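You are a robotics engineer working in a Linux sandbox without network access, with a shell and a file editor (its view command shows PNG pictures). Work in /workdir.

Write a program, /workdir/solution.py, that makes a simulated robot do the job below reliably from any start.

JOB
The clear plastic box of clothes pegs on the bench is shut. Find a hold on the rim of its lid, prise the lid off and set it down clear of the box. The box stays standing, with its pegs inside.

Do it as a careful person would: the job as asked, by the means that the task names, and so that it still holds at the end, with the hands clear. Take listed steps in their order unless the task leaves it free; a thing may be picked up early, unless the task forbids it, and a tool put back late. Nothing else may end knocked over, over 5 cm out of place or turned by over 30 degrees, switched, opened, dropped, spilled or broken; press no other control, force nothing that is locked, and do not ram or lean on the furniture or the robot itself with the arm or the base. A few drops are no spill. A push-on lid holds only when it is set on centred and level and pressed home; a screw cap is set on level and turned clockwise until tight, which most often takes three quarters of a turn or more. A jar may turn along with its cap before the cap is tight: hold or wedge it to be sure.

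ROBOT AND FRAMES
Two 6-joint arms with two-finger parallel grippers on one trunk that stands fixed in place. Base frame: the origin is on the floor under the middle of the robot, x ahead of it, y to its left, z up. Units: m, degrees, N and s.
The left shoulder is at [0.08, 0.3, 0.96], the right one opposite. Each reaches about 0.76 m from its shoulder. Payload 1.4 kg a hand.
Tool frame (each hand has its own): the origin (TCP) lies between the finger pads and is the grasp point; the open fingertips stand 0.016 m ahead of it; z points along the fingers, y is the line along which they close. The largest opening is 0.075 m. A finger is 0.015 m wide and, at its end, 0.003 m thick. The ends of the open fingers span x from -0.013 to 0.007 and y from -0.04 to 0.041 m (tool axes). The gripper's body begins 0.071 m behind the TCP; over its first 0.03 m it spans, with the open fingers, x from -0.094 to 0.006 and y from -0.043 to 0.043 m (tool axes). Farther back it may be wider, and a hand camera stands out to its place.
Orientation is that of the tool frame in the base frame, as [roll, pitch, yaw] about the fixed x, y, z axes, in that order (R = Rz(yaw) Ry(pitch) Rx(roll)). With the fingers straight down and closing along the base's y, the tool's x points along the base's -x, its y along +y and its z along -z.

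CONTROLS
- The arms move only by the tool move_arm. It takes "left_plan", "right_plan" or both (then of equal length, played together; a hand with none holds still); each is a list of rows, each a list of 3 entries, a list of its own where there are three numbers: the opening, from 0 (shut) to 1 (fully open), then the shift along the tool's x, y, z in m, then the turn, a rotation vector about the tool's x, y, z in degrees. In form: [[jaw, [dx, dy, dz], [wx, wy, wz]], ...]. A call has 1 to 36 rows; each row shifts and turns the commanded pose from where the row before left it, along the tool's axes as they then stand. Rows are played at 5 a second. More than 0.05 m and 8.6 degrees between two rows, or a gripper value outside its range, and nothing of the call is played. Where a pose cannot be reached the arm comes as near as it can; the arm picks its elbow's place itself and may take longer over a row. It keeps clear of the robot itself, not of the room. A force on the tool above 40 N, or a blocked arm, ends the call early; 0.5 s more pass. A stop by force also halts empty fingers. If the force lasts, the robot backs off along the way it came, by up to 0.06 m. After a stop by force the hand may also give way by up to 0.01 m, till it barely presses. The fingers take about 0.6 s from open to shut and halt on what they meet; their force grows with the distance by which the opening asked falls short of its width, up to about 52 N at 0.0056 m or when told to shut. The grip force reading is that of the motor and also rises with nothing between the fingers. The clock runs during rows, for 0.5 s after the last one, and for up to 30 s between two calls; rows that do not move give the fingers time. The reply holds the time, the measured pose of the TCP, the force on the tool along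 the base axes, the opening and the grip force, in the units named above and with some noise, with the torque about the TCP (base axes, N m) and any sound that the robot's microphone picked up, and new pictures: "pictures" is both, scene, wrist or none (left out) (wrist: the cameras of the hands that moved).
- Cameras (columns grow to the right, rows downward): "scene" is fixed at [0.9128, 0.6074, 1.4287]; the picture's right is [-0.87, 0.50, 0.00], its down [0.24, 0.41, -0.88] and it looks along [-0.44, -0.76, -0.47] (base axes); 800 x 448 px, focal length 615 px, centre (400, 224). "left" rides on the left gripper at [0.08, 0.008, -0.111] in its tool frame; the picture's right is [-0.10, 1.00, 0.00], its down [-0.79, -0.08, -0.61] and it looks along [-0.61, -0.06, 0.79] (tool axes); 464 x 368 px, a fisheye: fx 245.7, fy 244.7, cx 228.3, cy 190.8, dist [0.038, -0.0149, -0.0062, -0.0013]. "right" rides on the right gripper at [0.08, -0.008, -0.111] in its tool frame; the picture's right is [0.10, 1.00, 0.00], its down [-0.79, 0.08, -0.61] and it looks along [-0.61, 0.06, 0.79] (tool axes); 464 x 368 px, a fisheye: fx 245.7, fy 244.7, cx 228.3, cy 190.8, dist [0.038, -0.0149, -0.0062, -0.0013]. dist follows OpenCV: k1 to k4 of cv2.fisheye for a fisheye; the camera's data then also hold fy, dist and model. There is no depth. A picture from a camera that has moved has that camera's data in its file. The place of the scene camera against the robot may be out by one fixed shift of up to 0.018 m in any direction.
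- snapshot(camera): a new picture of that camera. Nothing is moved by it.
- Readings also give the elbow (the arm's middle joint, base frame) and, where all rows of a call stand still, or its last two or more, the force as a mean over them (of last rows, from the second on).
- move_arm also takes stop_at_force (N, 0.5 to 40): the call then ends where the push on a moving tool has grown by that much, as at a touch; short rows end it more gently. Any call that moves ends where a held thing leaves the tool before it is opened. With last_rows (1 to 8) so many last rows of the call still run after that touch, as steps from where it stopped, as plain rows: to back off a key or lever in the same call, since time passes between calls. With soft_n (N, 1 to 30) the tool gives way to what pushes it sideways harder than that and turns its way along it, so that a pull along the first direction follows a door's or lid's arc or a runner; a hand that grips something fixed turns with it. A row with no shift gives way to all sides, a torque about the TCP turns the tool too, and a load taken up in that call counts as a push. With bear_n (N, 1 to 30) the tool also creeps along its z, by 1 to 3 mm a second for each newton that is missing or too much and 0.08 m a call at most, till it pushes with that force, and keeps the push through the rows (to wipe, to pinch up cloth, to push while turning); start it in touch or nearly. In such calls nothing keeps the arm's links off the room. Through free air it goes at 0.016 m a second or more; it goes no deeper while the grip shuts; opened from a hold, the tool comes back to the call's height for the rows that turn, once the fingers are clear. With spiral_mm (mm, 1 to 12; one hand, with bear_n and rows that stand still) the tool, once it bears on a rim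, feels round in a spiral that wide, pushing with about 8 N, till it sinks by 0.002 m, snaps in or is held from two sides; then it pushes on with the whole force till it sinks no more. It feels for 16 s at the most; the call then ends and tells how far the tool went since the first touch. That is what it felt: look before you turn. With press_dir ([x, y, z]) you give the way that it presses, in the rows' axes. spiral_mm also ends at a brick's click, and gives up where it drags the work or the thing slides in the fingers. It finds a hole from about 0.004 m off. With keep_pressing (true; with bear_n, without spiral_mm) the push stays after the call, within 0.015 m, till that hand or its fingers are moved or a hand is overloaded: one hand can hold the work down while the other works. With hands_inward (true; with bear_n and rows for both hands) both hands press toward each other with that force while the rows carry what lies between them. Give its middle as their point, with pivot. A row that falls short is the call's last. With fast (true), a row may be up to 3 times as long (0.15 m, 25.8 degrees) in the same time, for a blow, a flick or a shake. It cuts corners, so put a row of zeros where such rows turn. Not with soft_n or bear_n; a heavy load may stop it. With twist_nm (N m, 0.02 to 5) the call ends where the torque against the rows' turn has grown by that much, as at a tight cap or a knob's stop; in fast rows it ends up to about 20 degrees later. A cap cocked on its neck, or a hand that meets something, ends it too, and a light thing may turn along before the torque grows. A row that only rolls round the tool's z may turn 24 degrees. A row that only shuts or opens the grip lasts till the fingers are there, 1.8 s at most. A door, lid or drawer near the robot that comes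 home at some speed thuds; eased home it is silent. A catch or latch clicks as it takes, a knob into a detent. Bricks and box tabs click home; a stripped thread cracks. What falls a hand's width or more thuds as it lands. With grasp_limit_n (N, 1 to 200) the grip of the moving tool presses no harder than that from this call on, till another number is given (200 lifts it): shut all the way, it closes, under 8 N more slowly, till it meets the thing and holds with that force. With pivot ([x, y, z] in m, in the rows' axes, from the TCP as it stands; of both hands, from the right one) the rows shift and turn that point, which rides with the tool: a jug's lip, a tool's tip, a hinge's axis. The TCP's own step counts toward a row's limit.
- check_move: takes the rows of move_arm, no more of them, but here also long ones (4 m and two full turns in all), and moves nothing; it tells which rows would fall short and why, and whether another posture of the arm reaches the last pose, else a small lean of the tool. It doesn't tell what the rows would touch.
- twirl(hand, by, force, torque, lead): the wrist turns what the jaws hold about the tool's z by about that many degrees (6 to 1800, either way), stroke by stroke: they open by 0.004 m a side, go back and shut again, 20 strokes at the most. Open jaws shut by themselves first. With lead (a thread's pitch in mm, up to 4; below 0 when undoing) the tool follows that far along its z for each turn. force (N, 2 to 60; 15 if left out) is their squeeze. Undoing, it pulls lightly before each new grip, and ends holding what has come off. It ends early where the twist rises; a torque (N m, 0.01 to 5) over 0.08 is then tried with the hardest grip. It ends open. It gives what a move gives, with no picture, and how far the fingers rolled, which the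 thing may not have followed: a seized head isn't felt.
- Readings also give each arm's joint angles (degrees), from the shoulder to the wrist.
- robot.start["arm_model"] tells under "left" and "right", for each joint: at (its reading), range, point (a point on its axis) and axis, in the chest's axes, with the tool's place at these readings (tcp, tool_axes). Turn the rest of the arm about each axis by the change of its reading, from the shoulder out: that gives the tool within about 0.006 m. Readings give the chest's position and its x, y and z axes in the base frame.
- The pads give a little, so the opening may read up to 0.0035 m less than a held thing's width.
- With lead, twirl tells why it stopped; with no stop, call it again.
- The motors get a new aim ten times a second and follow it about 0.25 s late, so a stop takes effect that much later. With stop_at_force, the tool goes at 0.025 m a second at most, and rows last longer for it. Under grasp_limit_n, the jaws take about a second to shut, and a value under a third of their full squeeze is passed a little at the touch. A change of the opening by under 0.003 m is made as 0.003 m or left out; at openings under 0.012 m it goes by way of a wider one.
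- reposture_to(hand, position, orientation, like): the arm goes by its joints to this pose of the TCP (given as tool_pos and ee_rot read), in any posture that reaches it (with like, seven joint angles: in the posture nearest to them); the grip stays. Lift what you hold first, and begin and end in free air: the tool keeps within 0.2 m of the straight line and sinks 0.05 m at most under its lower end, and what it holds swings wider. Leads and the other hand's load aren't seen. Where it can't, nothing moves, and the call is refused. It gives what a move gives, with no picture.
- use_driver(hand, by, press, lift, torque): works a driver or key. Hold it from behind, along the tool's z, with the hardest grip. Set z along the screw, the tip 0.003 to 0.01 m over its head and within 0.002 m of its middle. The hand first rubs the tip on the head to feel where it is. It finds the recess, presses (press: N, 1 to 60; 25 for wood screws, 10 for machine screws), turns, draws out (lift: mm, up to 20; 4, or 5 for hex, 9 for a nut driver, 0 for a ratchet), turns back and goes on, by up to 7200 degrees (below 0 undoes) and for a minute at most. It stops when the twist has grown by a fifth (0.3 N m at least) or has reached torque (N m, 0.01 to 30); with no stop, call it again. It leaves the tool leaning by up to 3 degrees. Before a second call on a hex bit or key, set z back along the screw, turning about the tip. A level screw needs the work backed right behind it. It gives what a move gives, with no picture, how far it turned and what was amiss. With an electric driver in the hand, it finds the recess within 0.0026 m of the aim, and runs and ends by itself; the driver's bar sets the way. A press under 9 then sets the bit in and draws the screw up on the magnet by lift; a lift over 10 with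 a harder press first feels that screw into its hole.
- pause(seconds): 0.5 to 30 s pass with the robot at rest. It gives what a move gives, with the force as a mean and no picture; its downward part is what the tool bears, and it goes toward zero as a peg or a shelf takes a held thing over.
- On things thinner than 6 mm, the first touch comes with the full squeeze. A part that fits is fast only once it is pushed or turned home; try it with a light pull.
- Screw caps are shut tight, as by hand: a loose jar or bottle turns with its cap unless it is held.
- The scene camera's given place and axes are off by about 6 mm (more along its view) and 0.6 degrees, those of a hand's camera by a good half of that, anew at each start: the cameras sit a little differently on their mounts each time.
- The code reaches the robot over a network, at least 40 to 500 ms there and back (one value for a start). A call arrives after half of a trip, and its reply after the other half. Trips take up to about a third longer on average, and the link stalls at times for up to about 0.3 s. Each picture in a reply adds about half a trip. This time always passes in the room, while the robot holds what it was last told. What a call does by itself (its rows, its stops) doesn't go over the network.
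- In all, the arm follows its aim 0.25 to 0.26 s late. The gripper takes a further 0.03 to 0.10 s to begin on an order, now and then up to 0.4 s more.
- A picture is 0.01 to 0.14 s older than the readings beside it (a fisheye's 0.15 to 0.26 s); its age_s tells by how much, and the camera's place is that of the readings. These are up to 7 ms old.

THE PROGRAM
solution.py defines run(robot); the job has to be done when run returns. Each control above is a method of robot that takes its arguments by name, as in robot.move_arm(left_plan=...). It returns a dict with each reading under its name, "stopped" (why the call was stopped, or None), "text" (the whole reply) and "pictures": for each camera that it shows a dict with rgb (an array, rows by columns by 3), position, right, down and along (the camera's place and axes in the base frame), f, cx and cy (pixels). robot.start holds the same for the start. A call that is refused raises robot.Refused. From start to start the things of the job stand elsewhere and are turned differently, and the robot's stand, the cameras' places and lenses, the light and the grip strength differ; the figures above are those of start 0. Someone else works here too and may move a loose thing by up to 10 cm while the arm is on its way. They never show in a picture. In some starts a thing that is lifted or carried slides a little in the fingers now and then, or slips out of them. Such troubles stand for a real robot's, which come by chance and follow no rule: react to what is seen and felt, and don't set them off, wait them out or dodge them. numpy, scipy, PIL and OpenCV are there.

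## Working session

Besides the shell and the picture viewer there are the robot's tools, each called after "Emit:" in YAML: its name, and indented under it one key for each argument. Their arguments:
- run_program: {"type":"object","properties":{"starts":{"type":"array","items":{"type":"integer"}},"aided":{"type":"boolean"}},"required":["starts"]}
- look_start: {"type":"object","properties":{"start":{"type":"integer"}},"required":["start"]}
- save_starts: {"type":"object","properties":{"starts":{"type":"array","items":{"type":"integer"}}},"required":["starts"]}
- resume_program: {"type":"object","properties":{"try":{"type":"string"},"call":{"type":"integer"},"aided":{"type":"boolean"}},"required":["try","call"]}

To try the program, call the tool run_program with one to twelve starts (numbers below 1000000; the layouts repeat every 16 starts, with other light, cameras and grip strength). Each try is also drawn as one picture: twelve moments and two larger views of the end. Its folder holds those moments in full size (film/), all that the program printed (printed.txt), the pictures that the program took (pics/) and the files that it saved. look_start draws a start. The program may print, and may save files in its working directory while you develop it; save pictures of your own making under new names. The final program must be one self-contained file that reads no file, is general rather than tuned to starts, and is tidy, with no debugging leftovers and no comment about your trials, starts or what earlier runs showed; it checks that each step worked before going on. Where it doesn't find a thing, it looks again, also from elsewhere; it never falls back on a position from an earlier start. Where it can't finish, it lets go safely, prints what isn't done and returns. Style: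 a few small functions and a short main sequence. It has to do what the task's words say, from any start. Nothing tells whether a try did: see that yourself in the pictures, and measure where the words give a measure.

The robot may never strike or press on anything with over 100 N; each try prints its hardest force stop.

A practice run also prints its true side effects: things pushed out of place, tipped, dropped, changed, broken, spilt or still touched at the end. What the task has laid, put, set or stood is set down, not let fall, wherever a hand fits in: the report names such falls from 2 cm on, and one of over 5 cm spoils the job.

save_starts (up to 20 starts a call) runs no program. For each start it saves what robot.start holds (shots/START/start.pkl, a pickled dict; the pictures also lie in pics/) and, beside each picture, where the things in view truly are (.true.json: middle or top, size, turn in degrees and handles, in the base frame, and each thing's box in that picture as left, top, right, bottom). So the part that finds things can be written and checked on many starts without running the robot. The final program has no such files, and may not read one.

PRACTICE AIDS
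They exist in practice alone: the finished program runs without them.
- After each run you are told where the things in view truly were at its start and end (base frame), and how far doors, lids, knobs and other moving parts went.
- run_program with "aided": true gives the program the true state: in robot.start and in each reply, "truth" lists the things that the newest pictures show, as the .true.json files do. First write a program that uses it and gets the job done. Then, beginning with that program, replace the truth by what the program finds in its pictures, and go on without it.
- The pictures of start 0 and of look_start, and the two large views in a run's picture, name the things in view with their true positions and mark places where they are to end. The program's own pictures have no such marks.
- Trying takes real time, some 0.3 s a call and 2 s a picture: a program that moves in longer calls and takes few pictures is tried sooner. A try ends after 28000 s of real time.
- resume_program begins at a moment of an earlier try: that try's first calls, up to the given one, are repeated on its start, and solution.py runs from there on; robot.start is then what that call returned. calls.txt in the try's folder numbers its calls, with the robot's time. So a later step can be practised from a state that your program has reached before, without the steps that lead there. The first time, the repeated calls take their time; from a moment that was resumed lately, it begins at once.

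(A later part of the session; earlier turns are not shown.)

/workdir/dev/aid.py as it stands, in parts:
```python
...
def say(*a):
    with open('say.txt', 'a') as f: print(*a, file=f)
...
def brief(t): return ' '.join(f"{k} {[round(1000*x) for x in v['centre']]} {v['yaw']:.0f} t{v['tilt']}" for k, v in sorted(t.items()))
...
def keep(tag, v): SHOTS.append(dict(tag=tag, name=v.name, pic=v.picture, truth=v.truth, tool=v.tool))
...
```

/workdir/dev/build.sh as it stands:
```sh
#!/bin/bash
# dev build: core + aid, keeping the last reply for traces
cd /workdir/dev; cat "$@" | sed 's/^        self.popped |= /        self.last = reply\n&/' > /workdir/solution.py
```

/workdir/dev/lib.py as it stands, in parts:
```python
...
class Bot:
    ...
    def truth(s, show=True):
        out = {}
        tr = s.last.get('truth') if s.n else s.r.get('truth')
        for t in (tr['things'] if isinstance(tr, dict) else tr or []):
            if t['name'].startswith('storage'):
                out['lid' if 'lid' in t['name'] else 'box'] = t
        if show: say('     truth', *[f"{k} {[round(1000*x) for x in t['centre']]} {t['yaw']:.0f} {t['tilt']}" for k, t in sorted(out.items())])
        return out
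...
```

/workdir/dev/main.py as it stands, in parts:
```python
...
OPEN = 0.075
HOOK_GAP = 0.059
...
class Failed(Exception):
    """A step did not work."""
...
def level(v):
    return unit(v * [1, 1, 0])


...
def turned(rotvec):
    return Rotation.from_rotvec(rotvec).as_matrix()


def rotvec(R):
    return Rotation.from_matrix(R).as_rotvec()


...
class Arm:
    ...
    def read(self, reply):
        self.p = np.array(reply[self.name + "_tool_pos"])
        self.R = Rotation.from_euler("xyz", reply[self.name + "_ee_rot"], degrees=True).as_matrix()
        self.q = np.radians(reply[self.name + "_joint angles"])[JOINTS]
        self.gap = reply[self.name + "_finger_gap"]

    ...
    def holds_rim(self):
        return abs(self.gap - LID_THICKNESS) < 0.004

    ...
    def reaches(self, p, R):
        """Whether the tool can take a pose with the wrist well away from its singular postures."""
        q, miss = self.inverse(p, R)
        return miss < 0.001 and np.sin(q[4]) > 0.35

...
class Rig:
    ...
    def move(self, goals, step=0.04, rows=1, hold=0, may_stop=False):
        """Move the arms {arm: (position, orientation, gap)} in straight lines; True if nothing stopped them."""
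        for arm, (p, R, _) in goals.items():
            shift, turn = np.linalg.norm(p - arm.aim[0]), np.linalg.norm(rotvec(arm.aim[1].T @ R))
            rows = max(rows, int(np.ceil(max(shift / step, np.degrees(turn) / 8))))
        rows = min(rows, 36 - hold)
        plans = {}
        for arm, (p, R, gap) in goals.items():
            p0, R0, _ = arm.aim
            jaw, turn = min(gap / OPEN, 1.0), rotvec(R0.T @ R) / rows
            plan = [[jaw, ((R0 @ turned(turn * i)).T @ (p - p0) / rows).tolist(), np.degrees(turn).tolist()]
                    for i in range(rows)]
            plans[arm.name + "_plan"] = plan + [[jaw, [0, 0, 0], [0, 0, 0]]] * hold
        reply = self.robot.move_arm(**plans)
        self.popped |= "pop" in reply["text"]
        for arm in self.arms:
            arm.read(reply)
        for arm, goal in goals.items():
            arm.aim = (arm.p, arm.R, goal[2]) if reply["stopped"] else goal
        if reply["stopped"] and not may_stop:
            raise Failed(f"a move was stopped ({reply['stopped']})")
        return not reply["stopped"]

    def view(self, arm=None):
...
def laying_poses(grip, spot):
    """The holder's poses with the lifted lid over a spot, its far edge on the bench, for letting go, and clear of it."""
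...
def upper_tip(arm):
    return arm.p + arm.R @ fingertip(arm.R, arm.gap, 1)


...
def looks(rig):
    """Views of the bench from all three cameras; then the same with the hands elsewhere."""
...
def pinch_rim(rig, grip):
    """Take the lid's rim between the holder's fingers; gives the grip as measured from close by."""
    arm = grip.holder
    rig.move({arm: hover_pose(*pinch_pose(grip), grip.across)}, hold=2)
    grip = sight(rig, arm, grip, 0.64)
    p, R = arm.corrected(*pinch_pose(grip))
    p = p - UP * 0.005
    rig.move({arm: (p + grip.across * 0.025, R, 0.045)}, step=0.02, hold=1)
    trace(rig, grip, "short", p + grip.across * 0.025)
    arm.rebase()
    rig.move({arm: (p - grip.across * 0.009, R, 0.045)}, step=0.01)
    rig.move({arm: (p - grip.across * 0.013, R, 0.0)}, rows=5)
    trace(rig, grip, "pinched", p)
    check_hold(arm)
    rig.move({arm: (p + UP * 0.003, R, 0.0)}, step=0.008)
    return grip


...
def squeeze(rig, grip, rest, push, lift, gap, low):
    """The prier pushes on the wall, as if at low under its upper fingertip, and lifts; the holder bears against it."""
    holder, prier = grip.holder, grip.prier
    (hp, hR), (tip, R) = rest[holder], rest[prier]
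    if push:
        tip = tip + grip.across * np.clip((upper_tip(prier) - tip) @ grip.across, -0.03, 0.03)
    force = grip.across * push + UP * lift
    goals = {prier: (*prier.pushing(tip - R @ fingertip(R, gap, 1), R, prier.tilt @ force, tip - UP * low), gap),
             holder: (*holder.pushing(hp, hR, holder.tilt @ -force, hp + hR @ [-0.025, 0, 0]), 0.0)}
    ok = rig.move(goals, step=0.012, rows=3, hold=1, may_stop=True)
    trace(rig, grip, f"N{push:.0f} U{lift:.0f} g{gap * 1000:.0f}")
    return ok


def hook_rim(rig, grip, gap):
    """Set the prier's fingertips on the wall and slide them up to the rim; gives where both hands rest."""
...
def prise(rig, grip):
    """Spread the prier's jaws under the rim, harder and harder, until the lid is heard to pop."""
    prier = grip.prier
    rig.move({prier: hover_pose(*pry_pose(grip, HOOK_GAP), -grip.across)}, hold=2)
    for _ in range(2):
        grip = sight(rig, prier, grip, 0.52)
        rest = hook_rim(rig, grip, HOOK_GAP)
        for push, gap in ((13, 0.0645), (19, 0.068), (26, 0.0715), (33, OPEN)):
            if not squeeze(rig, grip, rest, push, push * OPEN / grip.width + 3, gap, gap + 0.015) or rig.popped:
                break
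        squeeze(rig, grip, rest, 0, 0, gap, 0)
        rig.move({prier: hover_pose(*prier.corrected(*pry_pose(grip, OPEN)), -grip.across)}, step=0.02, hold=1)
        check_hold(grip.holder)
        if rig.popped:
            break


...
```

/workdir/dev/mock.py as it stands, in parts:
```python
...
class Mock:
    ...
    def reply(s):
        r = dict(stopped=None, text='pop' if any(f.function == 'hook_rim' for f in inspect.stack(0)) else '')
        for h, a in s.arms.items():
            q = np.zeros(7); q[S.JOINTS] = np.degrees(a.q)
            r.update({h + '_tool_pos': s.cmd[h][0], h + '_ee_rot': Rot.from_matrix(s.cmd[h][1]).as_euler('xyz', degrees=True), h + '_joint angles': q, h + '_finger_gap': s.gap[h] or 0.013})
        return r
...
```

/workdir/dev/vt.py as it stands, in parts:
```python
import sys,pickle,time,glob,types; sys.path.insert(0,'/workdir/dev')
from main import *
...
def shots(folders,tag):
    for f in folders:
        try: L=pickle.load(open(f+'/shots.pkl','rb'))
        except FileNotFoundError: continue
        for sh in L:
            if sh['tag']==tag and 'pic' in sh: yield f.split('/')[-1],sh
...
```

View /workdir/runs/030_start9016/film.png

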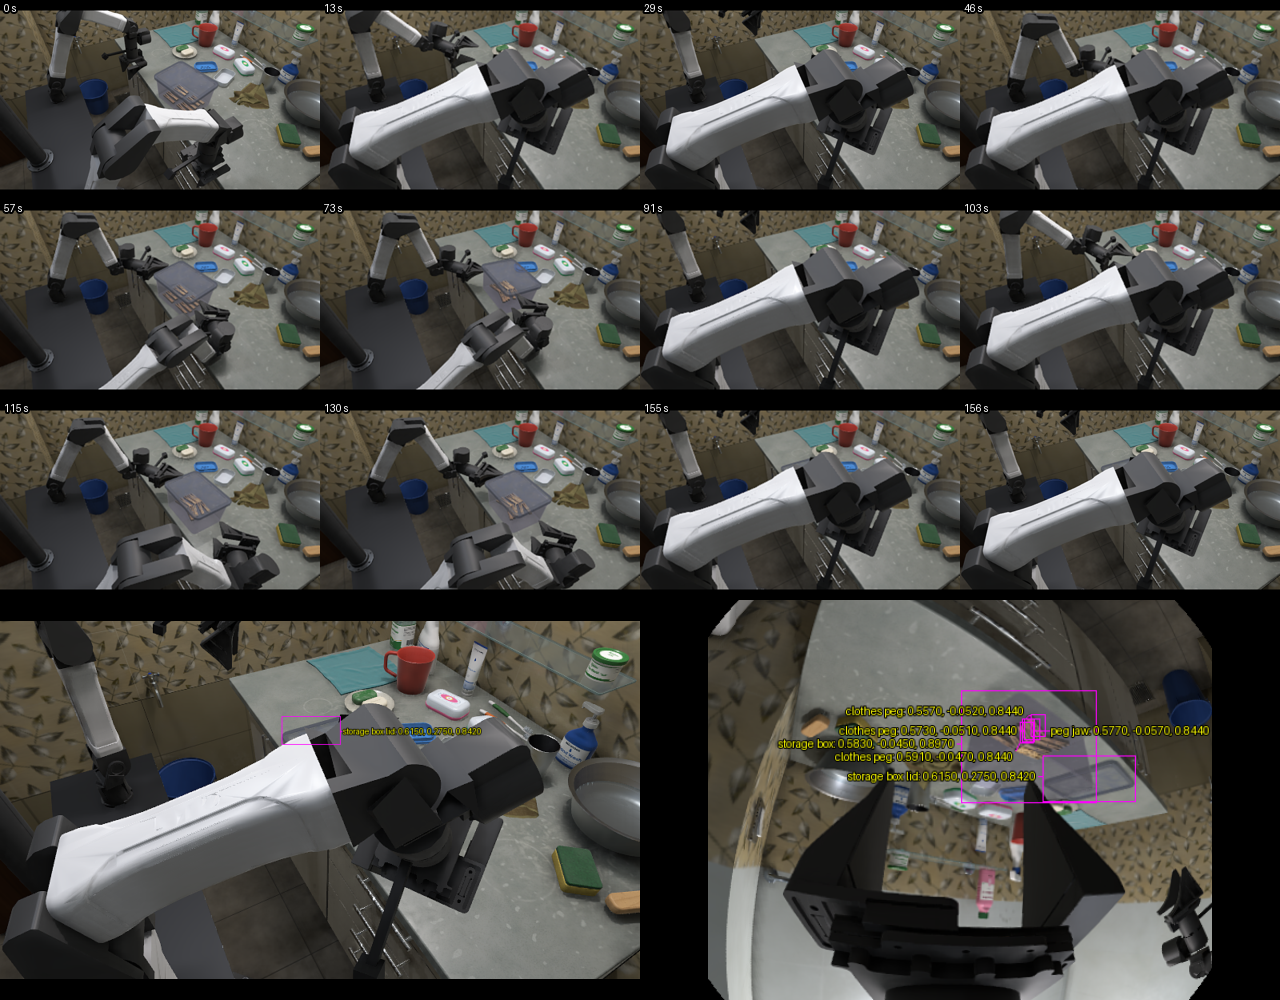

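```bash
cd /workdir
python3 - <<'E'
import sys; sys.path.insert(0,'/workdir/dev')
from vt import *
for f,sh in shots(['runs/029_start31'],'lifted'): print(sh['truth']['lid']); break
s=open('dev/main.py').read()
s=s.replace('''(p - grip.across * 0.009, R, 0.045)}, step=0.01)''','''(p - grip.across * 0.02, R, 0.045)}, step=0.01)''').replace("(p - grip.across * 0.013, R, 0.0)","(p - grip.across * 0.025, R, 0.0)")
s=s.replace('''    if push:
        tip = tip +''','''    if push:
        if not holder.holds_rim():
            return
        tip = tip +''').replace('''    ok = rig.move(goals, step=0.012, rows=3, hold=1, may_stop=True)
''','''    rig.move(goals, step=0.012, rows=3, hold=1, may_stop=True)
''').replace('''g{gap * 1000:.0f}")
    return ok
''','''g{gap * 1000:.0f}")
''')
s=s.replace('''        rest = hook_rim(rig, grip, HOOK_GAP)
        for push, gap in ((13, 0.0645), (19, 0.068), (26, 0.0715), (33, OPEN)):
            if not squeeze(rig, grip, rest, push, push * OPEN / grip.width + 3, gap, gap + 0.015) or rig.popped:
                break''','''        rest = hook_rim(rig, grip, HOOK_GAP)
        for push, gap in ((13, 0.0645), (19, 0.068), (26, 0.0715), (33, OPEN)):
            squeeze(rig, grip, rest, push, push * OPEN / grip.width + 3, gap, gap + 0.015)
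            if rig.popped or np.linalg.norm(upper_tip(prier) - rest[prier][0]) > 0.025:
                break''')
s=s.replace('''        """Move the arms {arm: (position, orientation, gap)} in straight lines; True if nothing stopped them."""''','''        """Move the arms {arm: (position, orientation, gap)} in straight lines."""''').replace('''        return not reply["stopped"]
''','')
open('dev/main.py','w').write(s)
E
cat > dev/x3.py <<'E'
# dev only: let the lid fall part way through the carry
_set_down = set_down
def set_down(rig, grip, spots):
    if getattr(rig, 'dropped', 0): return _set_down(rig, grip, spots)
    rig.dropped = 1; arm = grip.holder
    plan = next(plan for plan in (laying_poses(grip, s) for s in spots) if all(arm.reaches(*pose) for pose in plan))
    p0, R0, _ = arm.aim; part = PARTS[int(round(rig.robot.start['truth_n'])) if 0 else int(abs(arm.zero.sum() + rig.arms[0].tool[0].sum()) * 1e4) % len(PARTS)]
    R = R0 @ turned(rotvec(R0.T @ plan[0][1]) * part); p = p0 + (plan[0][0] - p0) * part
    rig.move({arm: (p, R, 0.0)}, step=0.025)
    rig.move({arm: (p - level(R[:, 2]) * 0.02, R, 0.05)}, rows=1, hold=2, may_stop=True)
    say('dropped at', part)
    raise Failed('dropped')
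PARTS = [0.1, 0.2, 0.3, 0.38, 0.46, 0.55]
def lid_is_laid(rig):
    if not getattr(rig, 'seen', 0):
        rig.seen = 1
        for views in looks(rig):
            for v in views: keep('fallen', v)
            say('fallen', brief({k: t for v in views for k, t in v.truth.items()}))
    return True
E
dev/build.sh main.py aid.py x3.py
```

```text
{'name': 'storage box lid', 'centre': [0.558, 0.034, 0.991], 'size': [0.184, 0.236, 0.014], 'yaw': 0.0, 'tilt': 7, 'foot_top_z': [0.97, 1.013]}
```

```bash
cd /workdir && ls dev && wc -l dev/main.py
```

```text
aid.py
build.sh
chk.py
core.py
core_old.py
dbg.py
e1.py
e10.py
e11.py
e12.py
e13.py
e14.py
e15.py
e2.py
e3.py
e4.py
e5.py
e6.py
e7.py
e8.py
e9.py
feas.py
feas2.py
last.sh
lastn.sh
lib.py
main.py
main_027.py
mk.sh
mock.py
mont.py
sum.sh
t1.py
t10.py
t11.py
t12.py
t13.py
t2.py
t3.py
t4.py
t5.py
t6.py
t7.py
t8.py
t9.py
tint.py
tint2.py
top.py
vis.py
vt.py
x1.py
x2.py
x3.py
681 dev/main.py
```

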